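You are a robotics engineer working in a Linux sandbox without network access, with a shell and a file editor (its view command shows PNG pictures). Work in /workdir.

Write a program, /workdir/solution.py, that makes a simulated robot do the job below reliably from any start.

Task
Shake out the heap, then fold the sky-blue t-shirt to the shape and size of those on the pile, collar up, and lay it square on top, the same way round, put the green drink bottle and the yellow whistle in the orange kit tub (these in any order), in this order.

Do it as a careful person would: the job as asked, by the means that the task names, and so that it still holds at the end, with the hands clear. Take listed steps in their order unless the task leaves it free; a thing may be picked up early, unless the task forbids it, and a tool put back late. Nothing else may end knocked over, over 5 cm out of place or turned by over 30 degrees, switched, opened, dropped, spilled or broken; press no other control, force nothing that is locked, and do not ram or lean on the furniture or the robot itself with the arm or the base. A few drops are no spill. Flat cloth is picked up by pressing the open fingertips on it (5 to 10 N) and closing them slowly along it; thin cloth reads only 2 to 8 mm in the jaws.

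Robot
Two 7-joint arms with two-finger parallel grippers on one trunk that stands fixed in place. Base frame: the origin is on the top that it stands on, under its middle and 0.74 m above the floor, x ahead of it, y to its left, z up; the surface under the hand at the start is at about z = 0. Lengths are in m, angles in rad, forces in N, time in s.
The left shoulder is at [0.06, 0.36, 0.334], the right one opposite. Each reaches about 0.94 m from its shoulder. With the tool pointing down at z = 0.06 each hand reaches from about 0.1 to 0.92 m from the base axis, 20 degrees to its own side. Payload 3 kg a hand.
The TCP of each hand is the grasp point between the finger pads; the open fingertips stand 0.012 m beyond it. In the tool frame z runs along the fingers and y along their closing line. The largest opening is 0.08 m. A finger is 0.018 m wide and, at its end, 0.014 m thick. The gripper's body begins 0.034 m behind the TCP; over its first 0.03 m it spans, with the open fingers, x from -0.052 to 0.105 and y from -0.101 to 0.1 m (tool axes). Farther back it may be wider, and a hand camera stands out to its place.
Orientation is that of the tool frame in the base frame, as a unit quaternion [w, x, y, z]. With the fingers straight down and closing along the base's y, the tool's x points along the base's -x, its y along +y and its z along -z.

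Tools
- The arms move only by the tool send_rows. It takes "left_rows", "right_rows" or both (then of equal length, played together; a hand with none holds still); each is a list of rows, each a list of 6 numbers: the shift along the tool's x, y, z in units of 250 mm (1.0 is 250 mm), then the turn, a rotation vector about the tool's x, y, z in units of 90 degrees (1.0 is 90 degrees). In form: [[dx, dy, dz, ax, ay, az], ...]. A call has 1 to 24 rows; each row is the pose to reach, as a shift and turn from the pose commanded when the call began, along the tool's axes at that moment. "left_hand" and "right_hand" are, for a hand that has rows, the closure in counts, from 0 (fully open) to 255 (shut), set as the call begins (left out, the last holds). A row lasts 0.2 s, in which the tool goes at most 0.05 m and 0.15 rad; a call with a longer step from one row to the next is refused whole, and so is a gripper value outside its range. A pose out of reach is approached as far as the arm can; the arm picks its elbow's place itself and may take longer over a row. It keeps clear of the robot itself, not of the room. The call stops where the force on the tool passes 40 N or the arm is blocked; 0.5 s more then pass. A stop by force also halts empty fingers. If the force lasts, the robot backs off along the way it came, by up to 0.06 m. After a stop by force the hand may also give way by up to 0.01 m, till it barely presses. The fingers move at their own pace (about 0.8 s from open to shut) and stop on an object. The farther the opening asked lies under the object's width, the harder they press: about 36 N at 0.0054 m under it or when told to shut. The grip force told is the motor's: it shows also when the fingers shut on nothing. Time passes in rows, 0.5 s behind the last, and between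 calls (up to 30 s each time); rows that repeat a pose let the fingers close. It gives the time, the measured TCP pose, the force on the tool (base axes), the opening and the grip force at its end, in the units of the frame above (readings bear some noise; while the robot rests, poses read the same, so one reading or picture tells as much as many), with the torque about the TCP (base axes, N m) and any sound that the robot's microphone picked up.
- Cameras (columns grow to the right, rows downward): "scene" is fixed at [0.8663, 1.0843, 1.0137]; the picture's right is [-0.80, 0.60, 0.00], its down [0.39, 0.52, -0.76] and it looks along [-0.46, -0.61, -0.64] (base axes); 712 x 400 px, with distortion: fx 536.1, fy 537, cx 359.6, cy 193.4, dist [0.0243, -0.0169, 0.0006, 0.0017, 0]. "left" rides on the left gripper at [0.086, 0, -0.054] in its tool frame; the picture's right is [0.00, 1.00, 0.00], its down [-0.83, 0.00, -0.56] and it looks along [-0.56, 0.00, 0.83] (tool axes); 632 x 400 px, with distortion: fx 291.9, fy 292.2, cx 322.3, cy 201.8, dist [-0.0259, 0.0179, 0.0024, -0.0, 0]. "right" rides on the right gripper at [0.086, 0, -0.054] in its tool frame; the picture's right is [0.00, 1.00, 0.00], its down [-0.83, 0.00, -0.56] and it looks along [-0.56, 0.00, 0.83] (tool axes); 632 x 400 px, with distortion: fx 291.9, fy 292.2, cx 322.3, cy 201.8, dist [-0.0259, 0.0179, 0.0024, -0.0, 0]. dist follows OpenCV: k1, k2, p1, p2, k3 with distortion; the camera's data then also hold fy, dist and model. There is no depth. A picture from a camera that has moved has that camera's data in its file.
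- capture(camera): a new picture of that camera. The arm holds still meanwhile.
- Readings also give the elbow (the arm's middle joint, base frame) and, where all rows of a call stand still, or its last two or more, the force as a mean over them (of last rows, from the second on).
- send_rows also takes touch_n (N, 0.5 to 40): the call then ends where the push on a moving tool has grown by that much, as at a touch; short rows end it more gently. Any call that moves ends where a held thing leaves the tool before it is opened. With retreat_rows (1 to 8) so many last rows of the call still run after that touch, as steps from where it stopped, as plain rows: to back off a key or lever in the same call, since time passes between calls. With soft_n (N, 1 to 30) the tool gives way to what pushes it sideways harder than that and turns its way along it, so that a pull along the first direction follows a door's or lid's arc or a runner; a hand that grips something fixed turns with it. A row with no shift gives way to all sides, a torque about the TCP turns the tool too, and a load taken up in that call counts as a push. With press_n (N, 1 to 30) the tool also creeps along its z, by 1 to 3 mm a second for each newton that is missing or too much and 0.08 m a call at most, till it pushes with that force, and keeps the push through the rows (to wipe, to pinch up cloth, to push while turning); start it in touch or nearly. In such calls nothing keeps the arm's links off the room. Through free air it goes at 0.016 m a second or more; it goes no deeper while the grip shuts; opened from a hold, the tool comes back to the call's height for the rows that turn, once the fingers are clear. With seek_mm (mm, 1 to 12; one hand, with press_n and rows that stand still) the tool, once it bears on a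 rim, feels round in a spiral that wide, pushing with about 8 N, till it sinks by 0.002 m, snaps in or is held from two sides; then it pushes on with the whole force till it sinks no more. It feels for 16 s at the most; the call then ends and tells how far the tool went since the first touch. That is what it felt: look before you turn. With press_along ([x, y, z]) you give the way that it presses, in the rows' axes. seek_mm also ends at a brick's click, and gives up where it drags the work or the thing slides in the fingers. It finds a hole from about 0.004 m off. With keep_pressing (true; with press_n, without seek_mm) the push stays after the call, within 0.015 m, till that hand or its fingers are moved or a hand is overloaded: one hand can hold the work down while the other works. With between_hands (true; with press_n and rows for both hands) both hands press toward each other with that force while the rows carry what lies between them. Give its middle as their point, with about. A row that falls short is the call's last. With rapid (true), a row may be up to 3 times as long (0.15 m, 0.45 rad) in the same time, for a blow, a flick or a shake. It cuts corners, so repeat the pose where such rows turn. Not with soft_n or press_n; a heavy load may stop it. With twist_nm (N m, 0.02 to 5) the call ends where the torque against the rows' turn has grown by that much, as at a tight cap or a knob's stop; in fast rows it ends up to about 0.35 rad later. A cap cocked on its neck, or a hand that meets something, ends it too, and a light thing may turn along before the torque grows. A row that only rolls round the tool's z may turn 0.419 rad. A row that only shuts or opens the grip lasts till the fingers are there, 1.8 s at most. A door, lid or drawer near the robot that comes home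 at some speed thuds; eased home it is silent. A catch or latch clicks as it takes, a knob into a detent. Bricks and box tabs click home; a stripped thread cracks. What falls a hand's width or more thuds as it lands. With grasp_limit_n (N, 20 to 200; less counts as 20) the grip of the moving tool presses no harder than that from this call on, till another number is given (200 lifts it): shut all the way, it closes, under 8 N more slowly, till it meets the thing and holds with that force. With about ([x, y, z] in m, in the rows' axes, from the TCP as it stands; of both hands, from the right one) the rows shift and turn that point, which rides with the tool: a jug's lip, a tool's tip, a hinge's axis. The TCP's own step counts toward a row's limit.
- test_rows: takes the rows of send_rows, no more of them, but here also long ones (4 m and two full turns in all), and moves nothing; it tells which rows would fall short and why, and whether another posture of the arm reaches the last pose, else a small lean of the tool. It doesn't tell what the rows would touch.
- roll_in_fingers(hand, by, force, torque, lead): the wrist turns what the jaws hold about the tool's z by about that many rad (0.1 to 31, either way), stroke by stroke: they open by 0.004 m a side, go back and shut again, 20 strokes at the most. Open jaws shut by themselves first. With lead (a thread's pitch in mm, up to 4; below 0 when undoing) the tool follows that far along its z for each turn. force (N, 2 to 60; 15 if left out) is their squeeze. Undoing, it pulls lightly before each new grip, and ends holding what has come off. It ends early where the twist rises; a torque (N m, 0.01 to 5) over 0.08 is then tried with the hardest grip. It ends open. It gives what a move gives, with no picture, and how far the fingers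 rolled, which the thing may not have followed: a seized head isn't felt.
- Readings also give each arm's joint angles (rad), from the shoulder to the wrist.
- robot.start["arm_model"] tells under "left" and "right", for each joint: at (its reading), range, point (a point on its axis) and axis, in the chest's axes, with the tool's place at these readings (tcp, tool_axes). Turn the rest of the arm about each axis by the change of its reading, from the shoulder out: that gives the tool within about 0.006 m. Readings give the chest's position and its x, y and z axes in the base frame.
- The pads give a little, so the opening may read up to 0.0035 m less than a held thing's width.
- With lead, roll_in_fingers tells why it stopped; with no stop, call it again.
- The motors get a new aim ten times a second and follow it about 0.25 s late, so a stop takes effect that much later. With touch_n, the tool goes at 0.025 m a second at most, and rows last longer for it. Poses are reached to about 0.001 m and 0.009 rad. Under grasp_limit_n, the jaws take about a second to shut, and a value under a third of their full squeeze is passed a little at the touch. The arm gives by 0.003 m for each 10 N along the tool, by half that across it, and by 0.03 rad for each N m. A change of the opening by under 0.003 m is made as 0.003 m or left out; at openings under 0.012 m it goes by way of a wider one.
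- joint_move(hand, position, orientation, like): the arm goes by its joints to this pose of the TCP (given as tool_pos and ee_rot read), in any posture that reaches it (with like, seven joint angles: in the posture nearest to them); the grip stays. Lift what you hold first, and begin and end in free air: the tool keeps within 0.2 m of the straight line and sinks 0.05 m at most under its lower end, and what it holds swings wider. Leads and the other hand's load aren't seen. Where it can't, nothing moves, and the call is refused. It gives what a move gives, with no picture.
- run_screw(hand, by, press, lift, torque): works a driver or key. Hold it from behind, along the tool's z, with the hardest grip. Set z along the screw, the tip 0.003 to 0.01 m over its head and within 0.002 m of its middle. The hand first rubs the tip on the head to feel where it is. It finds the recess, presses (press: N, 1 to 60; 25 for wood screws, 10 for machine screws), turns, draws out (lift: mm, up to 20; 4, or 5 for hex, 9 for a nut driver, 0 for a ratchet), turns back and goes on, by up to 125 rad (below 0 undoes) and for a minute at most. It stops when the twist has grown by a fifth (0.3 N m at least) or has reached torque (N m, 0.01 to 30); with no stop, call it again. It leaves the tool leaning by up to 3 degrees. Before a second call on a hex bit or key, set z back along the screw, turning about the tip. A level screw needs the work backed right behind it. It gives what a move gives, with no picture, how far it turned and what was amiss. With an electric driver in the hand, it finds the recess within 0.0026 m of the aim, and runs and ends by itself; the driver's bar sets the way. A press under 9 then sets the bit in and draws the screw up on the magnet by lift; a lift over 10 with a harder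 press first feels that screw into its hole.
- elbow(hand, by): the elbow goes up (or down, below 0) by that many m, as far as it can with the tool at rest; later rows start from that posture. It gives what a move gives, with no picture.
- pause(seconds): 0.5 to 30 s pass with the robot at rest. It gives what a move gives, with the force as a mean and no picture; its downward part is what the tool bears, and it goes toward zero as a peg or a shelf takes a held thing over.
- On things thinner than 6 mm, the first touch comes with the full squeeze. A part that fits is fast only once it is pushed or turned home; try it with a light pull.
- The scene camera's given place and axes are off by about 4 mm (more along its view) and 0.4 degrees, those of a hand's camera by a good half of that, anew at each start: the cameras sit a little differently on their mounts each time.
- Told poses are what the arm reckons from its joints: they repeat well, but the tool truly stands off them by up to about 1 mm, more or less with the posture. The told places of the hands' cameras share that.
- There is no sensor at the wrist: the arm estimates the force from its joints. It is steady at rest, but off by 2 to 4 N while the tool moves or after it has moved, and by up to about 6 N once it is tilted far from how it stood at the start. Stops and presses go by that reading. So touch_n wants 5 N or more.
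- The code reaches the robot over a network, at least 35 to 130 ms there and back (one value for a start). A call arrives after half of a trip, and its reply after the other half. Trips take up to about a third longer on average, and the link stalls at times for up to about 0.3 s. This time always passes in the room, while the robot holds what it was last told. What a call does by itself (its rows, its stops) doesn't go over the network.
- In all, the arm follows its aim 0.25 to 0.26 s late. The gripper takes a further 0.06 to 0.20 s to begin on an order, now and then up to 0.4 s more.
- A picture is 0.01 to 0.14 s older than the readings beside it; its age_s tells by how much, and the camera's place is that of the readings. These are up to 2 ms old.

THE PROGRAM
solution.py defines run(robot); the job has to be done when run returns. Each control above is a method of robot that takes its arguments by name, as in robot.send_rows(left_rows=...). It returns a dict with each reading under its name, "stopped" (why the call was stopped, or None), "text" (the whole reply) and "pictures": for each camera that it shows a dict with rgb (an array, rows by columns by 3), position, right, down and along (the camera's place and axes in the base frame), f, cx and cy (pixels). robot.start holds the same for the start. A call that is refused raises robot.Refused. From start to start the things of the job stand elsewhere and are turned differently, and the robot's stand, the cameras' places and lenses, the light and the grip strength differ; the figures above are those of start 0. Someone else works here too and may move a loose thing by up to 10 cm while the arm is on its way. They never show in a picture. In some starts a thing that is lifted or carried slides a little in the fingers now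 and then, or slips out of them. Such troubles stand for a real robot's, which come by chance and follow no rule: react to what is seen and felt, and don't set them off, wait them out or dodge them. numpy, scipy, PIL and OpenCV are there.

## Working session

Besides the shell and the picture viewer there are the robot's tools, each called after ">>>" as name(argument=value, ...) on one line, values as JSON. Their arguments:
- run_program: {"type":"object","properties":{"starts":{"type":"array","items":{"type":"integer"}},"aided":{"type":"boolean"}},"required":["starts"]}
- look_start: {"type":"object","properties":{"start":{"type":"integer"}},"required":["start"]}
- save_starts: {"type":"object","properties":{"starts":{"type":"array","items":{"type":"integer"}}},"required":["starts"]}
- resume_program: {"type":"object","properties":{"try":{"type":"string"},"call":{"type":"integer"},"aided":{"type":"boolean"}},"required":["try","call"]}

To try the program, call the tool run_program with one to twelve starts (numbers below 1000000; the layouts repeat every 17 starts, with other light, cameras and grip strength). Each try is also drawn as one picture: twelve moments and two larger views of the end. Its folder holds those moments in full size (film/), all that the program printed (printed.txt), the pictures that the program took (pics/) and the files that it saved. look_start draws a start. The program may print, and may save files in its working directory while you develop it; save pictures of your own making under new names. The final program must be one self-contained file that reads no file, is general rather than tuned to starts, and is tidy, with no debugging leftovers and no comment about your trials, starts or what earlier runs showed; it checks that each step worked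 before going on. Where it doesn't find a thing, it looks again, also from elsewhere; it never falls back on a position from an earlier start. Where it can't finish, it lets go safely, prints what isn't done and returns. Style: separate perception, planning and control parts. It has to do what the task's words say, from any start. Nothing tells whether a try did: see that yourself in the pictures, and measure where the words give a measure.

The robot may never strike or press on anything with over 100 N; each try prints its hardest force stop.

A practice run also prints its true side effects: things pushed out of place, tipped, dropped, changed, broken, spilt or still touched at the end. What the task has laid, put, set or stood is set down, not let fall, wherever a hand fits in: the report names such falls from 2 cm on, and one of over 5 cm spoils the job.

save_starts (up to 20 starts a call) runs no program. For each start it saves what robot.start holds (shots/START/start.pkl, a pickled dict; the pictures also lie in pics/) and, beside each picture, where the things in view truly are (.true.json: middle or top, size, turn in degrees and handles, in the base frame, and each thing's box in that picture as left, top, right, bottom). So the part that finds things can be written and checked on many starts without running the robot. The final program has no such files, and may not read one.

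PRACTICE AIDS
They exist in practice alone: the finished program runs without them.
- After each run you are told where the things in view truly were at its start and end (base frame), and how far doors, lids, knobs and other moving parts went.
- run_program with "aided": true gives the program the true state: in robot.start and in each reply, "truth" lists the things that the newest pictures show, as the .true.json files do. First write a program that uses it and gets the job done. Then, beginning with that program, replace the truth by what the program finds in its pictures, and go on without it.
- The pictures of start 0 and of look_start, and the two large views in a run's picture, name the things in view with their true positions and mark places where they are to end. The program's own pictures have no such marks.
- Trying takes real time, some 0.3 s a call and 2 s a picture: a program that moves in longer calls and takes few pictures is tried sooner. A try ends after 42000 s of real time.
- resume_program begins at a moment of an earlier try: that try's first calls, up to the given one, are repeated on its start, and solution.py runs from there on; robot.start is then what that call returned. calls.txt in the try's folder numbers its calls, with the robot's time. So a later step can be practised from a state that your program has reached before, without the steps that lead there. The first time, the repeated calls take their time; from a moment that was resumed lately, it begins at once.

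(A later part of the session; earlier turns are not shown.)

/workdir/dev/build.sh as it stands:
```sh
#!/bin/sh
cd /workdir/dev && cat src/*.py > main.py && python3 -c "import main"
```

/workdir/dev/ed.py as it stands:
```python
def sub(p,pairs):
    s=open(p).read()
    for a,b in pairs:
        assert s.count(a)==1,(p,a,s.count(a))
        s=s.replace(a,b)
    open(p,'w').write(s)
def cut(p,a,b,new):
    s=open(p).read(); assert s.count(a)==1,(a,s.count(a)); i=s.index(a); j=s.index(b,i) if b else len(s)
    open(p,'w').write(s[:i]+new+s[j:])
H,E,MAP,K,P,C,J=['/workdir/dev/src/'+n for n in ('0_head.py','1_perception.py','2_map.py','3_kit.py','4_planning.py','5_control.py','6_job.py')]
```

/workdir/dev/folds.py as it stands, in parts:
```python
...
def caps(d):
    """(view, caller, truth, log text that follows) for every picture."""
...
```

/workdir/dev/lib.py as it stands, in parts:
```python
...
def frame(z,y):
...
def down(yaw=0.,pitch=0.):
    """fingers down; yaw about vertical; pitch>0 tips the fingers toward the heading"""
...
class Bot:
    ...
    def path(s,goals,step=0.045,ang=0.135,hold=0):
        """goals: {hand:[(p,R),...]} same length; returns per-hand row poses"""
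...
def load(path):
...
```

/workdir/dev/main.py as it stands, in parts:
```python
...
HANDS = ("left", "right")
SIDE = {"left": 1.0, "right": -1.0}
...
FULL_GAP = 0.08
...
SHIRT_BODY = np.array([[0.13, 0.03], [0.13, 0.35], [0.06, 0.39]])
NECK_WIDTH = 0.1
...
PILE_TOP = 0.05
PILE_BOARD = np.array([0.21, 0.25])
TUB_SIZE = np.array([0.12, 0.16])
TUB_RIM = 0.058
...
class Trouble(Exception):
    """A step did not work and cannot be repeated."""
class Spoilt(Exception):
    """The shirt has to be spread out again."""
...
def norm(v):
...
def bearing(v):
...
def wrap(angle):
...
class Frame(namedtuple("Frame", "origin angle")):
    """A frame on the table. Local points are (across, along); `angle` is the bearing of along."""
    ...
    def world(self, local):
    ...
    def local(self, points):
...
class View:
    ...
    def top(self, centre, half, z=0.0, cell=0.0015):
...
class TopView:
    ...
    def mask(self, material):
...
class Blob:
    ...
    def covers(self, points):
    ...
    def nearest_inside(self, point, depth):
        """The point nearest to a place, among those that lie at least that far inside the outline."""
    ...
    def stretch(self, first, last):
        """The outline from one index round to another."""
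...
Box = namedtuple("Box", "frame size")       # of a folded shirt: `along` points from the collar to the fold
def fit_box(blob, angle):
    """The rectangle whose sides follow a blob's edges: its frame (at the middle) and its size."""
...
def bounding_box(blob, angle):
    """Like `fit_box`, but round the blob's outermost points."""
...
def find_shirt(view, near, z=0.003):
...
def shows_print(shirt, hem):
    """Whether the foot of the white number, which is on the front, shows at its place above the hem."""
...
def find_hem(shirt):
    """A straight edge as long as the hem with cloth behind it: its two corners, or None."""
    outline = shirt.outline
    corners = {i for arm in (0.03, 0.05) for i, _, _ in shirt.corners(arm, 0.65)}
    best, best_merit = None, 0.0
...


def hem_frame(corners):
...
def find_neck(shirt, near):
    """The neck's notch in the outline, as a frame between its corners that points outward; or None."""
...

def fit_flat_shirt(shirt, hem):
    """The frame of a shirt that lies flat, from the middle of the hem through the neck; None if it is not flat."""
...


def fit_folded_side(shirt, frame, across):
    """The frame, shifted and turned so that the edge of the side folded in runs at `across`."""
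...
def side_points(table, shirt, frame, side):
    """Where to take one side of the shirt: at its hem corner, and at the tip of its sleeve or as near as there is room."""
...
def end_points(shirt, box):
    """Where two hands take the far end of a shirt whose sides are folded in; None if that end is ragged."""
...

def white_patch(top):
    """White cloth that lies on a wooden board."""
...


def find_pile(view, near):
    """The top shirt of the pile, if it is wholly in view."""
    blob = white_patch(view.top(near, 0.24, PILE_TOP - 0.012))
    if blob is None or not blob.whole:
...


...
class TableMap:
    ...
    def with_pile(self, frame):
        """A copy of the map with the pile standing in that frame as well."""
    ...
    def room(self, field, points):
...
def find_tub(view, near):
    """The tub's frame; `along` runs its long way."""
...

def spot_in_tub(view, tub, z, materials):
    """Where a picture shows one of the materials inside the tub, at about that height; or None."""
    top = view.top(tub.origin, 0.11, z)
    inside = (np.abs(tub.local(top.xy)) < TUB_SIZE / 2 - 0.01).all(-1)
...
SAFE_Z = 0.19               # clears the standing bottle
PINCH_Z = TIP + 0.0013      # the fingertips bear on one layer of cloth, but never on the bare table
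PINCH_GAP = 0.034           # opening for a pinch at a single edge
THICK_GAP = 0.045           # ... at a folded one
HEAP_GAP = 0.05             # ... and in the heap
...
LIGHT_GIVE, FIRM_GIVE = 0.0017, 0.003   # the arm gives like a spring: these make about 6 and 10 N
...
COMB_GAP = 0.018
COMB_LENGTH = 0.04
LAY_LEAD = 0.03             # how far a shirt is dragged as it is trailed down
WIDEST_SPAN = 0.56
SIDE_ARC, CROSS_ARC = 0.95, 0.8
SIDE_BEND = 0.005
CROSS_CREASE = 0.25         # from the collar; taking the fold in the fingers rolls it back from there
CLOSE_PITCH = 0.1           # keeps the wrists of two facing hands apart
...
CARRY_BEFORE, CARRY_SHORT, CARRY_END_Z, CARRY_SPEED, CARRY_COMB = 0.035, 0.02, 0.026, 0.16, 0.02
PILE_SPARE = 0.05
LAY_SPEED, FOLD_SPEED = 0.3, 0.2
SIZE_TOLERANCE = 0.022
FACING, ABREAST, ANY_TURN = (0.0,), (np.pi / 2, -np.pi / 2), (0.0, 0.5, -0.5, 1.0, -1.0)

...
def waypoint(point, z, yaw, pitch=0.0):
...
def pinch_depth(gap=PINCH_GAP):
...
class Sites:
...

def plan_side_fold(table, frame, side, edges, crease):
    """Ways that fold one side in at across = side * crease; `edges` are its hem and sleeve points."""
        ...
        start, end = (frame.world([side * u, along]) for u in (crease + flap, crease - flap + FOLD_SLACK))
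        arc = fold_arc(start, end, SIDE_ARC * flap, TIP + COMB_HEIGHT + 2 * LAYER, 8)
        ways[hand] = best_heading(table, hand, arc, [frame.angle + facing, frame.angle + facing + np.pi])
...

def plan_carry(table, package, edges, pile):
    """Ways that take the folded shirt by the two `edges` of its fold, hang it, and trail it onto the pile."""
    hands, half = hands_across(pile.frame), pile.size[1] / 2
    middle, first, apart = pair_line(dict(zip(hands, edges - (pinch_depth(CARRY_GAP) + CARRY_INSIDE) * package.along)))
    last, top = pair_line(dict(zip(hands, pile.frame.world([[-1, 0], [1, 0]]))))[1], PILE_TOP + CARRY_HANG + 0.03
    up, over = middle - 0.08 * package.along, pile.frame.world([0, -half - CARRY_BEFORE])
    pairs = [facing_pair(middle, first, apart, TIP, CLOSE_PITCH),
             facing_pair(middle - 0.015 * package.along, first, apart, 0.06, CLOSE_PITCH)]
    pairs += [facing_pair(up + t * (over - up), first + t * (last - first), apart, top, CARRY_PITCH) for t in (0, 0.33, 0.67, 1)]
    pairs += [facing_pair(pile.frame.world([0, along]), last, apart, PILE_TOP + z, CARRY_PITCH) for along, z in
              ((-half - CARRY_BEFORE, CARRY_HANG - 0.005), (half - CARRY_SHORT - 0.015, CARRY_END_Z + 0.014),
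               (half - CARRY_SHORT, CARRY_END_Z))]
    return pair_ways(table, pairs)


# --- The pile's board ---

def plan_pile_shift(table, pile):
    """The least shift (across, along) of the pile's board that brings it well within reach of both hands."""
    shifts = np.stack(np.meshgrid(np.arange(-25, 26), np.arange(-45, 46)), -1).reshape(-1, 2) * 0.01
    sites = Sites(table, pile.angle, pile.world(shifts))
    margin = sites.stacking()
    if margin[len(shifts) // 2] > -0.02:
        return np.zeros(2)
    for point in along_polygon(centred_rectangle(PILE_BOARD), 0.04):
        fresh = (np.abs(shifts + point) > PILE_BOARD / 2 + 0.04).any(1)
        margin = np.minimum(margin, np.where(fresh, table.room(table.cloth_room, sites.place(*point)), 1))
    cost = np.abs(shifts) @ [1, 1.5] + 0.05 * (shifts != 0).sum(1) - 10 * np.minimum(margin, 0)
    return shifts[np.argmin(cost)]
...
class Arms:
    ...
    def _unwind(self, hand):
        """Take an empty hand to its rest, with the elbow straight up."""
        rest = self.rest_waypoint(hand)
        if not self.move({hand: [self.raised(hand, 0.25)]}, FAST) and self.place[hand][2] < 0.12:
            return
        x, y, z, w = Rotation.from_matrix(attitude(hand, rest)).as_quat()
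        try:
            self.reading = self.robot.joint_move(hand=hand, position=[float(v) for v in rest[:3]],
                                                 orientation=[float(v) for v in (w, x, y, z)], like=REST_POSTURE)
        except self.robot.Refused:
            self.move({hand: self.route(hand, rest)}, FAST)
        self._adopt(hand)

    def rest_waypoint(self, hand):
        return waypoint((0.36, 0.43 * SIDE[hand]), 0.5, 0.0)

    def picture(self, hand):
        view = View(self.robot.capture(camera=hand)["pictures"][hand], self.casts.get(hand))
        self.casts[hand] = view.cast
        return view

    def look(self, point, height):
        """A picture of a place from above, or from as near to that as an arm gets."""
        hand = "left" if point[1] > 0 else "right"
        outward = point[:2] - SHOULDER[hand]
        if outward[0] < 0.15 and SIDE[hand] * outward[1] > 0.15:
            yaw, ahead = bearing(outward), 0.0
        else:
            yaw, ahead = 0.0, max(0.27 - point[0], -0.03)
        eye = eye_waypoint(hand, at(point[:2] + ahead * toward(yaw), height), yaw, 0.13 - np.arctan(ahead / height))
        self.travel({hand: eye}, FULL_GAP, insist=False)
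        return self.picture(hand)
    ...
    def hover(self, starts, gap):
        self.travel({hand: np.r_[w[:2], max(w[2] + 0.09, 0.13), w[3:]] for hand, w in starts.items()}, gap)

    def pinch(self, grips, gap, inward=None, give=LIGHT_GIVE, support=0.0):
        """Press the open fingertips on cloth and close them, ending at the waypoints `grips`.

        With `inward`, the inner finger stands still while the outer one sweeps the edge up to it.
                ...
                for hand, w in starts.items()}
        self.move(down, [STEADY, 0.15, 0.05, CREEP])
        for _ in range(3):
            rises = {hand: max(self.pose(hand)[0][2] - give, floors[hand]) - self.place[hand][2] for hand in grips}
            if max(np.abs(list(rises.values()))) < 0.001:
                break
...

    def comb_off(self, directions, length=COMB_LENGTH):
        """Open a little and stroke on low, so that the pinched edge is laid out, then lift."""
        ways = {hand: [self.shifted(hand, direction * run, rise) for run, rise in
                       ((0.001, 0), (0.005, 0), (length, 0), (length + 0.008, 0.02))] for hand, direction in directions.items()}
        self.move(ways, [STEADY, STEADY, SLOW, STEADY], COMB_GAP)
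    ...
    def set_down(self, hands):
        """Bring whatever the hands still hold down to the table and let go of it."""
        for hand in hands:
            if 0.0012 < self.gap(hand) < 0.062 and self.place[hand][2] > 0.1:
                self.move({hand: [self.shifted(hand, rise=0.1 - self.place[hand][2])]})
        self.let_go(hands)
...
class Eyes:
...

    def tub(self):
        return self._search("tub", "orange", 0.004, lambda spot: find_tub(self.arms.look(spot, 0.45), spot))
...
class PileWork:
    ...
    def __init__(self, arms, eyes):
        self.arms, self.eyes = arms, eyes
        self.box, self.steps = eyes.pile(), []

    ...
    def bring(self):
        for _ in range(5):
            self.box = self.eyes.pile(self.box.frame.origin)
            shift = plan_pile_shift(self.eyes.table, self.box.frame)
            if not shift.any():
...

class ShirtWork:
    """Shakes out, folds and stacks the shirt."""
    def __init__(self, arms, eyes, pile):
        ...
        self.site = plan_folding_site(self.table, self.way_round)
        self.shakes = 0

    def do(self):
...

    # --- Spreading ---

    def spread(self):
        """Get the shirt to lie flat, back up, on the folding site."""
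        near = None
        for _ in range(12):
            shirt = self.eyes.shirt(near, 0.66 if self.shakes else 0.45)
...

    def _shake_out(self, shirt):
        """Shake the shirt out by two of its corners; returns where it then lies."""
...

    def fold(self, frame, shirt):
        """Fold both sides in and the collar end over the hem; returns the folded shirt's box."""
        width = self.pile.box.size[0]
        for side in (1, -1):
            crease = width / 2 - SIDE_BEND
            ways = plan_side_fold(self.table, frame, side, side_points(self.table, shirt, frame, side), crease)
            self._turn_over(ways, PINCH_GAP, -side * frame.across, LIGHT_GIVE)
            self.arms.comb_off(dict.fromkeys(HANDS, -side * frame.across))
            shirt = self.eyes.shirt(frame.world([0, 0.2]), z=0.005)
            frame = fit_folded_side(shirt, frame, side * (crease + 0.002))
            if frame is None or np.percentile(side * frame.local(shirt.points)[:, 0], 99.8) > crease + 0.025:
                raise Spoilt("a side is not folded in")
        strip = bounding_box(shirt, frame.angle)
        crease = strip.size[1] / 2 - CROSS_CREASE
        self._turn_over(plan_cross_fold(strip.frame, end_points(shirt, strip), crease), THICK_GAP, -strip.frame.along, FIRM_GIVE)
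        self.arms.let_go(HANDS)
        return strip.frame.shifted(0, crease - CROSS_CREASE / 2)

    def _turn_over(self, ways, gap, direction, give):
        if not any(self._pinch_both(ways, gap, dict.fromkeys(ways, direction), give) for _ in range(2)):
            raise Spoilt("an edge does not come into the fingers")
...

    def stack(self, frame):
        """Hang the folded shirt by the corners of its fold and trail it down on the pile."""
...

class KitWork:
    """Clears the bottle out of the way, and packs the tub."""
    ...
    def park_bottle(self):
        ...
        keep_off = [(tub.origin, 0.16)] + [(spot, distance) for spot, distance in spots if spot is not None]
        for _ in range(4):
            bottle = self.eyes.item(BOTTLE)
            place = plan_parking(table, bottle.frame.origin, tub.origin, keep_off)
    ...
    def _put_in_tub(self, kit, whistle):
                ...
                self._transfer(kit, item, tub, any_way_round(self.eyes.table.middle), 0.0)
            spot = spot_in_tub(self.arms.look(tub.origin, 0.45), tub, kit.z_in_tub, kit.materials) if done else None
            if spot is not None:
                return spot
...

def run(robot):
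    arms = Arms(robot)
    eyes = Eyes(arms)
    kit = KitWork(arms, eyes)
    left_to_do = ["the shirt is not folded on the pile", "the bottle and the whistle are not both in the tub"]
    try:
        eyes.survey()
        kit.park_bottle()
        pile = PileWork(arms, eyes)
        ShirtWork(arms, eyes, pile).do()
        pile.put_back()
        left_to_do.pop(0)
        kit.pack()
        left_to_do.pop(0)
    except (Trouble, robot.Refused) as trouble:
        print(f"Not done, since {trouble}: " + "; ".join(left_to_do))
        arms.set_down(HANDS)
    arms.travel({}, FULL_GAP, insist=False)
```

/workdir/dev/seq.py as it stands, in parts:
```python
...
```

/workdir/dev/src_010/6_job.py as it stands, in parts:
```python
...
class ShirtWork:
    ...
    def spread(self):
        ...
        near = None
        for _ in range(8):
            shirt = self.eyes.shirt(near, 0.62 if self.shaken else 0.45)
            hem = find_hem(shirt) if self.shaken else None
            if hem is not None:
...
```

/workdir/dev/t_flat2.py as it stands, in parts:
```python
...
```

View /workdir/viz/a.png

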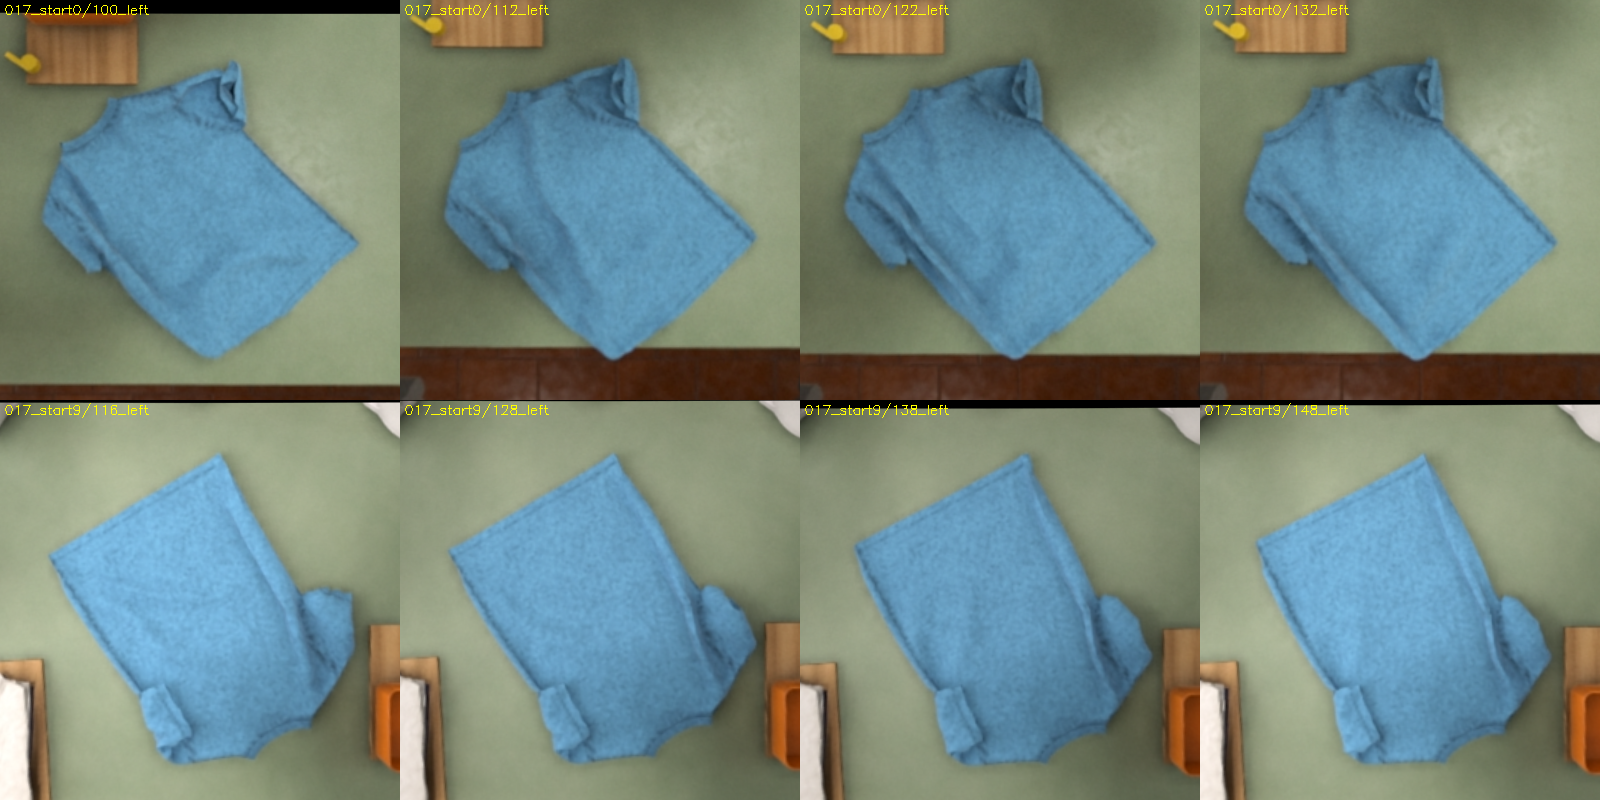

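```bash
cd /workdir/dev; python3 - <<'EOF'
from ed import *
cut(E,"    outline = shirt.outline\n    hull = np.sort","def fit_flat_shirt(",'''    outline, notches = shirt.outline, []
    hull = np.sort(cv2.convexHull(np.float32(outline), returnPoints=False).ravel())
    for i, j in zip(hull, np.roll(hull, -1)):
        chord = Frame((outline[i] + outline[j]) / 2, bearing(outline[j] - outline[i]) - np.pi / 2)
        depth = -chord.local(shirt.stretch(i, j))[:, 1].min()
        if abs(norm(outline[j] - outline[i]) - NECK_WIDTH) < 0.02 and depth > 0.006 and norm(chord.origin - near) < 0.08:
            notches.append(chord)
    return min(notches, key=lambda notch: norm(notch.origin - near), default=None)


''')
EOF
sh build.sh; python3 t_flat2.py | tr ' ' '\n' | grep '^170' | tr '\n' ' '
cat > t_final.py <<'EOF'
import sys; sys.path.insert(0,'/workdir/dev')
from folds import *
from main import *
for d in sorted(sum((glob.glob(f'/workdir/runs/{r}_start*') for r in sys.argv[1:]),[])):
    try: C=caps(d)
    except Exception as e: continue
    for k,c in enumerate(C):
        t=c[2].get('sky-blue t-shirt'); w=c[2].get('folded white t-shirt')
        if 'shirt' not in c[1] or not t or not w or t['centre'][2]<0.05: continue
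        P=Frame(np.array(w['centre'][:2]),np.radians(w['yaw'])+np.pi/2)
        if (P.origin-np.array(t['neck'][:2]))@P.along<0: P=Frame(P.origin,P.angle+np.pi)
        b=find_shirt(c[0],P.origin,PILE_TOP+0.012); loc=P.local(b.outline); lo,hi=np.percentile(loc,[1.5,98.5],axis=0)
        f,s=fit_box(b,P.angle); ex=np.r_[-f.local(b.outline).min(0)-s/2,f.local(b.outline).max(0)-s/2]
        n=find_neck(b,P.world([0,-0.115])); top=c[0].top(P.origin,0.16,PILE_TOP-0.005)
        white=ndimage.binary_opening(top.mask('white')&~b.covers(top.xy.reshape(-1,2)).reshape(top.seen.shape),iterations=2).sum()*top.cell**2
        print(d[14:],'edges',np.round(1000*np.r_[lo+[.0945,.1145],hi-[.0945,.1145]]).astype(int),'size',np.round(1000*(hi-lo-[.189,.229])).astype(int),'ang %.0f'%np.degrees(wrap(f.angle-P.angle)),'out',np.round(1000*ex).astype(int),'neck',None if n is None else np.round(1000*f.local(n.origin)[0]).astype(int),'white %.4f top %.3f'%(white,t['top_z']))
        break
EOF
python3 t_final.py 017 016 015 014
```

```text
170:00:0.79 170:00:0.83 170:01:0.84 170:01:0.84 170:01:0.85 170:01:0.87 170:01:0.86 170:01:0.86 170:01:0.86 017_start1 edges [-4 37 -4 19] size [  0 -18] ang 1 out [ 6 10  3  3] neck 19 white 0.0054 top 0.084
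017_start10 edges [ 3 11  8  0] size [  5 -11] ang 3 out [14 11  6  2] neck -13 white 0.0000 top 0.086
017_start12 edges [-8 -7 48  1] size [56  8] ang -3 out [ 2  4 35  4] neck None white 0.0011 top 0.081
017_start15 edges [-14  -3  15 -30] size [ 29 -28] ang 1 out [4 5 6 3] neck 7 white 0.0021 top 0.122
017_start2 edges [ 6 18 24  4] size [ 18 -14] ang 2 out [ 3  7 15  1] neck None white 0.0018 top 0.083
017_start4 edges [-15  -6   8  -7] size [23 -1] ang -3 out [ 6 24 20  4] neck None white 0.0023 top 0.090
017_start6 edges [-11  34   9  20] size [ 20 -14] ang 0 out [4 8 9 3] neck 5 white 0.0040 top 0.089
017_start7 edges [ 8 46 18 20] size [  9 -27] ang 3 out [ 4  9 11  6] neck 6 white 0.0074 top 0.085
```

```bash
cd /workdir/dev; python3 - <<'EOF'
from ed import *
# planning
cut(P,"COMB_LENGTH = 0.04","LAY_LEAD =","COMB_LENGTH = 0.04\nFLAP_COMB, FLAP_RISE, FLAP_LAYERS = 0.04, 0.0, (2, 2)\n")
cut(P,"CROSS_CREASE = 0.25 ","PILE_SPARE =",'''CROSS_CREASE = 0.258        # from the collar; taking the fold in the fingers rolls it back from there
CLOSE_PITCH = 0.1           # keeps the wrists of two facing hands apart
CARRY_PITCH = 0.3           # ... also when they are high up
CARRY_GAP = 0.04            # opening for a pinch at the last fold
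CARRY_HANG = 0.225          # how far the folded shirt hangs down from the hands
CARRY_BEFORE = 0.035        # the collar falls away from the hands by that much as it lands
CARRY_SHORT = 0.021         # the fold falls out of the fingers that far beyond them
CARRY_END_Z, CARRY_SPEED = 0.026, 0.16
''')
sub(P,[("PINCH_Z = TIP + 0.0013 ","PINCH_Z = TIP + 0.0015 "),
("def plan_side_fold(table, frame, side, edges, crease):","def plan_side_fold(table, frame, side, edges, crease, layers):"),
("TIP + COMB_HEIGHT + 2 * LAYER, 8)","TIP + COMB_HEIGHT + layers * LAYER, 8)")])
cut(P,"def plan_carry(","# --- The pile's board ---",'''def plan_carry(table, package, edges, pile):
    """Ways that take the folded shirt by the two `edges` of its fold, hang it, and trail it onto the pile."""
    hands = hands_across(pile.frame)
    holds = package.local(edges) - [0, pinch_depth(CARRY_GAP)]
    middle, first, apart = pair_line(dict(zip(hands, package.world(holds))))
    landed = pile.frame.world(holds)
    last = pair_line(dict(zip(hands, landed)))[1]
    fold = Frame(pile.frame.world([holds[:, 0].mean(), pile.size[1] / 2]), bearing(landed[1] - landed[0]) + np.pi / 2)
    start, top = -pile.size[1] - CARRY_BEFORE, PILE_TOP + CARRY_HANG + 0.03
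    up, over = middle - 0.08 * package.along, fold.world([0, start])
    pairs = [facing_pair(middle, first, apart, TIP, CLOSE_PITCH),
             facing_pair(middle - 0.015 * package.along, first, apart, 0.06, CLOSE_PITCH)]
    pairs += [facing_pair(up + t * (over - up), first + t * (last - first), apart, top, CARRY_PITCH) for t in (0, 0.33, 0.67, 1)]
    pairs += [facing_pair(fold.world([0, along]), last, apart, PILE_TOP + z, CARRY_PITCH) for along, z in
              ((start, CARRY_HANG - 0.005), (-CARRY_SHORT - 0.015, CARRY_END_Z + 0.014), (-CARRY_SHORT, CARRY_END_Z))]
    return pair_ways(table, pairs)


def plan_unfolding(table, collar, site):
    """The hand and its way that lifts the folded shirt by its collar, so that it falls open, and trails it down."""
    start, end = site.world([0, 0.33]), site.world([0, 0.0])
    hand = choose_hand(collar, start, end)
    way = [waypoint(point, z, 0.0) for point, z in
           ((collar, TIP), (collar, PILE_TOP + SHIRT_LENGTH), (start, PILE_TOP + SHIRT_LENGTH), (start, 0.38), (end, 0.04))]
    return hand, best_heading(table, hand, np.array(way), [site.angle + turn * np.pi / 2 for turn in (1, -1, 0, 2)])


''')
# control
sub(C,[('''        rest = self.rest_waypoint(hand)
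        if not self.move({hand: [self.raised(hand, 0.25)]}, FAST) and self.place[hand][2] < 0.12:
            return
        x, y, z, w = Rotation.from_matrix(attitude(hand, rest)).as_quat()
        try:
            self.reading = self.robot.joint_move(hand=hand, position=[float(v) for v in rest[:3]],
                                                 orientation=[float(v) for v in (w, x, y, z)], like=REST_POSTURE)
        except self.robot.Refused:
            self.move({hand: self.route(hand, rest)}, FAST)
        self._adopt(hand)
''','''        rest = self.rest_waypoint(hand)
        if not self.move({hand: [self.raised(hand, 0.25)]}, FAST):
            outward = unit(self.place[hand][:2] - SHOULDER[hand])
            self.move({hand: [self.shifted(hand, 0.08 * outward, 0.06), self.shifted(hand, 0.1 * outward, 0.2)]})
        if not self._repose(hand, rest, REST_POSTURE):
            self.move({hand: self.route(hand, rest)}, FAST)

    def _lift_elbow(self, hand):
        """Where the upper arm has swung far round, bring the elbow back over the hand."""
        joints, place = self.reading[hand + "_joint angles"], self.place[hand]
        if abs(joints[2]) > 1.1 and joints[1] < 0 and within_wrist(hand, [place])[1] > 0.5:
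            outward = bearing(place[:2] - SHOULDER[hand])
            self._repose(hand, place, [outward, 0, 0, 2.3, 0, 0.8, outward - place[3]])

    def _repose(self, hand, goal, posture):
        """Go to a waypoint by the joints, into about that posture."""
        axes = attitude(hand, goal)
        x, y, z, w = Rotation.from_matrix(axes).as_quat()
        try:
            self.reading = self.robot.joint_move(hand=hand, position=[float(v) for v in goal[:3]], like=[float(v) for v in posture],
                                                 orientation=[float(v) for v in (w, x, y, z)])
        except self.robot.Refused:
            return False
        if not self._is_at(hand, (goal[:3], axes)):
            self._adopt(hand)
            return False
        self.place[hand], self.aim[hand] = goal, (goal[:3], axes)
        return True
'''),
('''for hand, w in starts.items()}, gap)

    def pinch(''','''for hand, w in starts.items()}, gap)
        for hand in starts:
            self._lift_elbow(hand)

    def pinch('''),
('''    def comb_off(self, directions, length=COMB_LENGTH):''','''    def comb_off(self, directions, length=COMB_LENGTH, climb=0.0):'''),
("((0.001, 0), (0.005, 0), (length, 0), (length + 0.008, 0.02))]","((0.001, 0), (0.005, 0), (length, climb), (length + 0.008, climb + 0.02))]"),
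])
EOF
python3 - <<'EOF'
import pickle,numpy as np
C=pickle.load(open('/workdir/runs/018_start1/calls.pkl','rb'))
for n,(name,kw,r) in enumerate(C):
    if name=='joint_move' and n>10:
        h=kw['hand']; print(n,np.round(1000*(np.array(r[h+'_tool_pos'])-kw['position']),1),r['stopped'],np.round(r[h+'_joint angles'],1))
EOF
grep -v '^         h0' ../runs/017_start15/log.txt | cut -c1-250 | sed -n '42,52p'
```

```text
[34] capture left shirt/look/picture
  >> farthest_corners [(array([0.335, 0.502]), array([-0.222, -0.975])), (array([0.328, 0.059]), array([-0.666,  0.746]))]
  >> farthest_corners [(array([0.335, 0.502]), array([-0.222, -0.975])), (array([0.328, 0.059]), array([-0.666,  0.746]))]
  >> plan_first_site Frame(origin=array([0.6 , 0.03]), angle=np.float64(3.0106929596902186))
[35] pinch/hover/travel t=56.0 real=915 L=[0.326 0.473 0.13 ] F=[ 0  1 -1] g=0.05 q=0.5 -0.5 -1.1 R=[0.308 0.081 0.13 ] F=[ 0 -1 -2] g=0.05 q=0.6 0.2 0.4
[36] _shake_out/_pinch_both/g/pinch t=57.8 real=922 L=[0.325 0.472 0.065] F=[ 0 -1 -1] g=0.05 q=1.3 -0.1 -1.9 R=[0.309 0.081 0.067] F=[ 0  0 -1] g=0.05 q=0.7 0.4 0.4 STOP=stopped in row 3 (left hand): the arm was blocked (arm near the robot's body); 
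[37] _shake_out/_pinch_both/g/pinch t=58.7 real=926 L=[0.325 0.472 0.063] F=[ 1  0 -2] g=0.05 q=1.3 -0.1 -1.9 R=[0.309 0.082 0.065] F=[ 1 -1 -1] g=0.05 q=0.7 0.4 0.4
      ['stops so far: 1']
[38] _shake_out/_pinch_both/g/pinch t=59.8 real=930 L=[0.325 0.472 0.06 ] F=[ 0 -1 -2] g=0.05 q=1.4 -0.1 -2.0 R=[0.309 0.081 0.064] F=[ 0  0 -1] g=0.05 q=0.7 0.4 0.3
      ['stops so far: 1']
[39] _shake_out/_pinch_both/g/pinch t=60.5 real=933 L=[0.325 0.472 0.059] F=[ 1  0 -1] g=0.05 q=1.5 -0.1 -2.1 R=[0.309 0.082 0.062] F=[ 1  0 -1] g=0.05 q=0.7 0.4 0.3Traceback (most recent call last):
  File "<stdin>", line 2, in <module>
FileNotFoundError: [Errno 2] No such file or directory: '/workdir/runs/018_start1/calls.pkl'
```

```bash
cd /workdir/dev; python3 - <<'EOF'
from ed import *
cut(P,"def plan_unfolding(","# --- The pile's board ---",'''def plan_unfolding(table, collar):
    """The hand and its way that lifts the folded shirt by its collar, so that it falls open, and lets it down."""
    spots = Sites.GRID
    spot = spots[np.argmax(np.minimum(table.room(table.cloth_room, spots), 0.24) - 0.3 * np.linalg.norm(spots - table.middle, axis=1))]
    hand, top = choose_hand(collar, spot), PILE_TOP + SHIRT_LENGTH
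    start, end = (spot + [0, SIDE[hand] * run] for run in (-0.12, 0.12))
    way = np.array([waypoint(point, z, 0.0) for point, z in ((collar, TIP), (collar, top), (start, top), (start, 0.4), (end, 0.05))])
    return hand, best_heading(table, hand, way, [0.0, np.pi / 2, -np.pi / 2, np.pi])


''')
sub(P,[("SIZE_TOLERANCE = 0.022\n","")])
sub(H,[("TUB_SIZE = ","EDGE_TOLERANCE, OVERHANG = 0.022, 0.015     # of a neat fold: for its size and edges, and for what sticks out\nTUB_SIZE = ")])
sub(C,[("abs(joints[2]) > 1.1","abs(joints[2]) > 1.0"),
("""        self.move(down, [STEADY, 0.15, 0.05, CREEP])
""","""        self.move(down, [STEADY, 0.15, 0.05, CREEP])
        if any(self.pose(hand)[0][2] > floors[hand] + 0.04 for hand in grips):
            return False
""")])
cut(E,"def white_patch(top):","def find_pile(",'''
def pile_patch(top, with_shirt=False):
    """The white cloth of the pile, and if asked the shirt on it."""
    bases = np.min([np.linalg.norm(top.xy - s, axis=-1) for s in SHOULDER.values()], axis=0) < 0.1
    pale = top.mask("white") & ~bases & (top.light > np.median(top.light[top.mask("table")]) - 0.1)
    return top.blob(pale | (top.mask("shirt") & with_shirt), 0.012, bridge=0.008, smooth=0.009)


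def find_pile_middle(view, near):
    """The middle of the pile, whether or not the shirt lies on it."""
    blob = pile_patch(view.top(near, 0.24, PILE_TOP), with_shirt=True)
    return blob.centre if blob is not None and blob.whole else None


''')
sub(E,[("blob = white_patch(","blob = pile_patch(")])
open(E,'a').write('''
def overhang(shirt, frame):
    """How far any part of a folded shirt sticks out from the rectangle that holds its bulk."""
    points = frame.local(shirt.points)
    low, high = np.percentile(points, [3, 97], axis=0)
    return float(np.max(np.abs(points - (low + high) / 2) - (high - low) / 2 / 0.94))


def stack_fault(shirt, pile):
    """What is amiss with the folded shirt on the pile, or None."""
    box, top = bounding_box(shirt, pile.frame.angle), shirt.top
    edges = np.percentile(pile.frame.local(shirt.outline), [1.5, 98.5], axis=0)
    white = ndimage.binary_opening(top.mask("white"), iterations=2) & (np.linalg.norm(top.xy - pile.frame.origin, axis=-1) < 0.17)
    if np.abs(box.size - pile.size).max() > EDGE_TOLERANCE:
        return "it is not of the pile's size"
    if np.abs(edges - [-pile.size / 2, pile.size / 2]).max() > EDGE_TOLERANCE or (white & ~shirt.patch).sum() * top.cell ** 2 > 0.005:
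        return "its edges are not over the pile's"
    if overhang(shirt, box.frame) > OVERHANG:
        return "a part of it sticks out"
    if not (white & shirt.patch).any():
        return "its front is not on top"
    return None

''')
sub(J,[('''    def tub(self):''','''    def pile_middle(self, near):
        return self._search("pile", "wood", 0.001, lambda spot: find_pile_middle(self.arms.look(near, 0.45), near), near)

    def tub(self):''')])
cut(J,"        self.box, self.steps = eyes.pile(), []","class ShirtWork:",'''        self.box, self.home = eyes.pile(), None

    def working_frame(self):
        return self.box.frame.shifted(*plan_pile_shift(self.eyes.table, self.box.frame))

    def bring(self):
        for _ in range(6):
            self.box = self.eyes.pile(self.box.frame.origin)
            self.home = self.home or self.box.frame
            shift = plan_pile_shift(self.eyes.table, self._board())
            if not shift.any():
                return self.box
            self._push(shift * ([0, 1] if shift[1] else [1, 0]))
        raise Trouble("the pile does not come within reach of both hands")

    def put_back(self):
        if self.home is None:
            return
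        # A board that stood right by an arm's base is not pushed quite as close to it again.
        from_base = min((self.home.origin - shoulder for shoulder in SHOULDER.values()), key=norm)
        aim = self.home.origin + unit(from_base) * np.clip(0.3 - norm(from_base), 0, 0.012)
        for _ in range(7):
            shift = self._board().local(aim)
            if np.abs(shift).max() < 0.015:
                return
            self._push(shift * ([1, 0] if abs(shift[0]) >= 0.015 else [0, 1]))
            self._note(self.eyes.pile_middle(self.box.frame.origin))
        raise Trouble("the pile's board cannot be pushed back")

    def _board(self):
        return Frame(self.box.frame.origin, self.home.angle)

    def _note(self, middle):
        self.box = Box(Frame(middle, self.box.frame.angle), self.box.size)

    def _push(self, step):
        if self.arms.push(*plan_push(self._board(), step)):
            self._note(self._board().world(step))


''')
cut(J,"        self.shakes = 0\n","    # --- Spreading ---",'''        self.shakes, self.folded = 0, None

    def do(self):
        for attempts_left in (3, 2, 1, 0):
            try:
                self.fold(*self.spread())
                self.stack()
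                return
            except Spoilt as spoilt:
                if not attempts_left:
                    raise Trouble(f"the shirt does not come out neatly ({spoilt})") from None
                print("Starting on the shirt again, as", spoilt)
                if self.folded is not None:
                    self._unfold()
                self.pile.put_back()
                self.eyes.survey()

''')
cut(J,"        near = None\n        for _ in range(12):","    def _shake_out(",'''        near, hem_lays = None, 0
        for _ in range(14):
            shirt = self.eyes.shirt(near, 0.66 if self.shakes else 0.45)
            corners, near = find_hem(shirt) if self.shakes else None, None
            if corners is not None:
                front_up = shows_print(shirt, hem_frame(corners))
                if not front_up:
                    frame = fit_flat_shirt(shirt, hem_frame(corners))
                    if frame is not None and np.abs(frame.world(SHIRT_BODY) - self.site.world(SHIRT_BODY)).max() < 0.045:
                        return frame, shirt
                    hem_lays += 1
                    # What three lays by the hem have not put right takes another kind of shake.
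                    near = self._lay_by_hem(corners) if hem_lays % 4 else self._shake_out(shirt)
                if near is None:
                    near = self._lay_by_side(shirt, corners, front_up)
            if near is None:
                near = self._shake_out(shirt)
        raise Trouble("the shirt does not come to lie flat")

''')
cut(J,"    def fold(self, frame, shirt):","    def _turn_over(",'''    def fold(self, frame, shirt):
        """Fold both sides in and the collar end over the hem."""
        crease = self.pile.box.size[0] / 2 - SIDE_BEND
        for side, layers in zip((1, -1), FLAP_LAYERS):
            ways = plan_side_fold(self.table, frame, side, side_points(self.table, shirt, frame, side), crease, layers)
            self._turn_over(ways, PINCH_GAP, -side * frame.across, LIGHT_GIVE)
            self.arms.comb_off(dict.fromkeys(HANDS, -side * frame.across), FLAP_COMB, FLAP_RISE)
            shirt = self.eyes.shirt(frame.world([0, 0.2]), z=0.005)
            frame = fit_folded_side(shirt, frame, side * (crease + 0.002))
            if frame is None or np.percentile(side * frame.local(shirt.points)[:, 0], 99.8) > crease + 0.025:
                raise Spoilt("a side is not folded in")
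        strip = bounding_box(shirt, frame.angle)
        shoulders, crease = end_points(shirt, strip), strip.size[1] / 2 - CROSS_CREASE
        if shoulders is None:
            raise Spoilt("the shoulders are not square")
        self._turn_over(plan_cross_fold(strip.frame, shoulders, crease), THICK_GAP, -strip.frame.along, FIRM_GIVE)
        self.arms.let_go(HANDS)
        self.folded = strip.frame.shifted(0, crease - CROSS_CREASE / 2)

''')
cut(J,"    def stack(self, frame):","class KitWork:",'''    def stack(self):
        """Hang the folded shirt by the corners of its fold, trail it down on the pile, and check how it lies."""
        pile = self.pile.bring()
        ways = self._take_by_fold(pile)
        self.folded = pile.frame
        if self.arms.move({hand: way[1:] for hand, way in ways.items()}, [0.15] + [STEADY] * 4 + [0.15, CARRY_SPEED, 0.08]):
            self.arms.let_go(HANDS)
        else:
            self.arms.set_down(HANDS)
        fault = stack_fault(self.eyes.shirt(pile.frame.origin, 0.45, PILE_TOP + 0.012), pile)
        if fault:
            raise Spoilt(fault)

    def _take_by_fold(self, pile):
        """Returns the ways on which the hands then carry the shirt."""
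        for _ in range(3):
            shirt = self.eyes.shirt(self.folded.origin, 0.42, 0.008)
            package = bounding_box(shirt, self.folded.angle)
            edges = end_points(shirt, package)
            if edges is None or np.abs(package.size - [pile.size[0], CROSS_CREASE - 0.015]).max() > 0.04:
                raise Spoilt("the last fold is askew")
            ways = plan_carry(self.table, package.frame, edges, pile)
            if self._pinch_both(ways, CARRY_GAP, dict.fromkeys(HANDS, -package.frame.along), FIRM_GIVE):
                return ways
        raise Spoilt("the fold does not come into the fingers")

    def _unfold(self):
        """Take the folded shirt up by its collar, from the table or the pile, and let it down in the open."""
        pile = self.pile.box
        for _ in range(4):
            shirt = self.eyes.shirt(self.folded.origin, 0.45, PILE_TOP / 2)
            collar = shirt.nearest_inside(self.folded.world([0, -0.13]), 0.025)
            on_pile = np.all(np.abs(pile.frame.local(collar)) < pile.size / 2 + 0.02)
            hand, way = plan_unfolding(self.table.with_pile(pile.frame), collar)
            held = self.arms.pinch({hand: way[0]}, HEAP_GAP, give=FIRM_GIVE, support=PILE_TOP * on_pile)
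            carried = held and self.arms.move({hand: way[1:]})
            self.arms.set_down([hand])
            if carried:
                self.shakes, self.folded = 0, None
                return
        raise Trouble("the shirt cannot be taken up again")


''')
sub(J,[("""        for _ in range(4):
            bottle = self.eyes.item(BOTTLE)""","""        for _ in range(7):
            bottle = self.eyes.item(BOTTLE)"""),
("""        for _ in range(5):
            self.eyes.survey()
            tub""","""        for _ in range(8):
            self.eyes.survey()
            tub"""),
("""            spot = spot_in_tub(self.arms.look(tub.origin, 0.45), tub, kit.z_in_tub, kit.materials) if done else None
""","""            spot = spot_in_tub(self.arms.look(tub.origin, 0.45), tub.origin, kit.z_in_tub, kit.materials) if done else None
""")])
sub(K,[('''def spot_in_tub(view, tub, z, materials):
    """Where a picture shows one of the materials inside the tub, at about that height; or None."""
''','''def spot_in_tub(view, near, z, materials):
    """Where a picture shows one of the materials inside the tub, at about that height; or None."""
    tub = find_tub(view, near)
    if tub is None:
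        return None
''')])
cut(J,"def run(robot):",None,'''def run(robot):
    arms = Arms(robot)
    eyes = Eyes(arms)
    kit = KitWork(arms, eyes)
    left_to_do = ["the shirt is not folded neatly on the pile", "the pile may be out of its place",
                  "the bottle and the whistle are not both in the tub"]
    try:
        eyes.survey()
        kit.park_bottle()
        pile = PileWork(arms, eyes)
        try:
            ShirtWork(arms, eyes, pile).do()
            left_to_do.pop(0)
        finally:
            arms.set_down([hand for hand in HANDS if arms.holds([hand])])
            pile.put_back()
            left_to_do.pop(-2)
        kit.pack()
    except (Trouble, robot.Refused) as trouble:
        print(f"Not done, since {trouble}: " + "; ".join(left_to_do))
        arms.set_down(HANDS)
    arms.travel({}, FULL_GAP, insist=False)
''')
sub(C,[('''        """Bring whatever the hands still hold down to the table and let go of it."""
''','''        """Bring whatever the hands still hold down to the table and let go of it."""
        if not hands:
            return
''')])
EOF
sh build.sh; cat >> t_final.py <<'EOF'
EOF
python3 - <<'EOF'
import re
s=open('/workdir/dev/t_final.py').read()
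s=s.replace("'white %.4f top %.3f'%(white,t['top_z']))","'white %.4f top %.3f'%(white,t['top_z']),'over %.3f'%overhang(b,f),stack_fault(b,Box(P,np.array([.189,.229]))))")
open('/workdir/dev/t_final.py','w').write(s)
EOF
python3 t_final.py 017
cat > t_tubend.py <<'EOF'
import sys; sys.path.insert(0,'/workdir/dev')
from folds import *
from main import *
for d in sorted(sum((glob.glob(f'/workdir/runs/{r}_start*') for r in sys.argv[1:]),[])):
    try: C=caps(d)
    except Exception as e: continue
    out=[]
    for c in C:
        if c[1].endswith('_put_in_tub/look/picture'):
            t=c[2]['orange kit tub']; f=find_tub(c[0],np.array(t['centre'][:2])); out.append(None if f is None else (f.origin-t['centre'][:2]).round(3))
    print(d[14:],*out)
EOF
python3 t_tubend.py 017 016 015
```

```text
017_start1 edges [-4 37 -4 19] size [  0 -18] ang 1 out [ 6 10  3  3] neck 19 white 0.0054 top 0.084 over 0.009 its edges are not over the pile's
017_start10 edges [ 3 11  8  0] size [  5 -11] ang 3 out [14 11  6  2] neck -13 white 0.0000 top 0.086 over 0.012 None
017_start12 edges [-8 -7 48  1] size [56  8] ang -3 out [ 2  4 35  4] neck None white 0.0011 top 0.081 over 0.025 it is not of the pile's size
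017_start15 edges [-14  -3  15 -30] size [ 29 -28] ang 1 out [4 5 6 3] neck 7 white 0.0021 top 0.122 over 0.010 it is not of the pile's size
017_start2 edges [ 6 18 24  4] size [ 18 -14] ang 2 out [ 3  7 15  1] neck None white 0.0018 top 0.083 over 0.010 its edges are not over the pile's
017_start4 edges [-15  -6   8  -7] size [23 -1] ang -3 out [ 6 24 20  4] neck None white 0.0023 top 0.090 over 0.017 it is not of the pile's size
017_start6 edges [-11  34   9  20] size [ 20 -14] ang 0 out [4 8 9 3] neck 5 white 0.0040 top 0.089 over 0.007 its edges are not over the pile's
017_start7 edges [ 8 46 18 20] size [  9 -27] ang 3 out [ 4  9 11  6] neck 6 white 0.0074 top 0.085 over 0.009 it is not of the pile's size
015_start0
015_start12
015_start15
015_start2
015_start3
015_start6
015_start8
016_start0
016_start10
016_start12
016_start15
016_start16
016_start2
016_start3
016_start4
016_start6 [ 0.002 -0.   ] [ 0.001 -0.   ]
016_start8
017_start0
017_start1 [0.001 0.   ] [0.002 0.   ]
017_start10 [-0.001 -0.   ] [-0. -0.]
017_start12 [-0.    -0.002] [ 0.    -0.001]
017_start15
017_start2 [-0.002  0.004] [-0.004  0.004]
017_start3 [-0.003  0.002] [-0.004  0.003]
017_start4 [-0. -0.] [-0. -0.]
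017_start5
017_start6 [ 0. -0.] [ 0.001 -0.001]
017_start7 [0. 0.] [-0.001  0.   ]
017_start9 [0.002 0.   ] [0.003 0.   ]
```

```bash
cd /workdir/dev; python3 - <<'EOF'
from ed import *
cut(J,"    def pile_middle(self, near):","    def tub(self):",'''    def pile_middle(self, near):
        for shift in self.ASIDE:
            middle = find_pile_middle(self.arms.look(near + shift, 0.45), near)
            if middle is not None:
                return middle
        raise Trouble("the pile cannot be found")

''')
EOF
sh build.sh; cat t_job.py; cat stub.py | head -60; python3 -m pyflakes main.py 2>&1 | head
```

```text
import sys,importlib,time,glob; sys.path.insert(0,'/workdir/dev')
import numpy as np
from mock import Mock
from t_plan import parked_views,piles
import main as M, stub
PL=piles()
for k in map(int,sys.argv[1:]):
    importlib.reload(M); t0=time.time(); R=Mock(k); V=parked_views(k)
    arms=M.Arms(R); arms.picture=lambda h:None; eyes=M.Eyes(arms); eyes.table=M.TableMap(V)
    box=[M.Box(M.Frame(*PL[k]),np.array([0.189,0.229]))]; eyes.pile=lambda near=None:box[0] if near is None else M.Box(M.Frame(near,PL[k][1]),box[0].size)
    def heap(near,h,z):
        s=eyes.table.spot('shirt',0.008); eyes.arms.look(s,h); return max([M.find_shirt(v,s) for v in V if M.find_shirt(v,s)],key=lambda b:b.area)
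    print('start',k); stub.rehearse(M,eyes,heap)
    P=M.PileWork(arms,eyes); W=M.ShirtWork(arms,eyes,P)
    try: W.do(); print('  steps',P.steps); P.put_back()
    except M.Trouble as e: print('TROUBLE',e)
    print('  calls',R.n,'t %.0f'%R.t,'cpu %.0f'%(time.time()-t0),'bad',len(R.bad),[b for i,b in enumerate(R.bad) if i==0 or R.bad[i-1][0]!=b[0]])
"""Synthetic shirt pictures, so that the job's motions can be rehearsed without cloth."""
import numpy as np, cv2
def poly_blob(M,poly):
    class Top: pass
    t=Top(); t.cell=0.0015; t.corner=poly.mean(0)-0.42; n=560
    t.xy=t.corner+t.cell*np.moveaxis(np.indices((n,n)),0,-1); t.seen=np.ones((n,n),bool)
    m=np.zeros((n,n),np.uint8); cv2.fillPoly(m,[np.int32((poly-t.corner)/t.cell)[:,::-1]],1)
    return M.Blob(t,m>0)
def rehearse(M,eyes,real_shirt=None):
    """replaces eyes.shirt by a sequence of ideal states"""
    st={'poly':None,'print':False,'n':0}; real=real_shirt or eyes.shirt
    def shirt(near=None,height=0.66,z=0.003):
        if st['poly'] is None: return real(near,height,z)
        eyes.arms.look(near,height); return poly_blob(M,st['poly'])
    eyes.shirt=shirt
    lay0=M.plan_lay
    def plan_lay(table,points,turns,lay,hands,site,apart,end_z):
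        print('  lay',lay.travel,'at',site.origin.round(2),round(np.degrees(site.angle)),flush=True)
        if lay is not M.HEM_LAY:
            h=np.array([[.1625,0],[.155,.25],[.24,.31]]); st['poly']=site.world(np.vstack([h,h[::-1]*[-1,1]])); st['print']=lay is M.SLEEVE_LAY
            if lay is M.SLEEVE_LAY: apart=(apart[0],0.44)
        else: st['poly']=site.world(M.SHIRT_OUTLINE); st['print']=False
        return lay0(table,points,turns,lay,hands,site,apart,end_z)
    M.plan_lay=plan_lay
    M.shows_print=lambda s,h:st['print']
    drag=M.plan_heap_drag
    def plan_heap_drag(table,corners):
        hand,way=drag(table,corners); print('  drag',hand,way[0].round(2),way[-1].round(2),flush=True)
        F=M.Frame(way[-1,:2],M.bearing(way[-4,:2]-way[-1,:2])); st['poly']=F.world([[0,-0.03],[.1,.15],[.1,.25],[0,.42],[-.1,.25],[-.1,.15]])
        return hand,way
    M.plan_heap_drag=plan_heap_drag
    sf=M.plan_side_fold
    def plan_side_fold(table,frame,side,edges,crease):
        P=frame.local(st['poly']); P[:,0]=side*np.minimum(side*P[:,0],0.095); st['poly']=frame.world(P); return sf(table,frame,side,edges,crease)
    M.plan_side_fold=plan_side_fold
    cf=M.plan_cross_fold
    def plan_cross_fold(frame,edges,crease):
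        st['poly']=frame.world(M.rectangle(0.095,crease-0.235,crease+0.008)); return cf(frame,edges,crease)
    M.plan_cross_fold=plan_cross_fold
    tw=M.plan_carry
    def plan_carry(table,package,edges,pile):
        st['poly']=pile.frame.world(M.rectangle(0.095,-.115,.115)); r=tw(table,package,edges,pile)
        print('  carry',{h:(w[0].round(2).tolist(),w[-1].round(2).tolist()) for h,w in r.items()},flush=True); return r
    M.plan_carry=plan_carry
python3.13: No module named pyflakes
```

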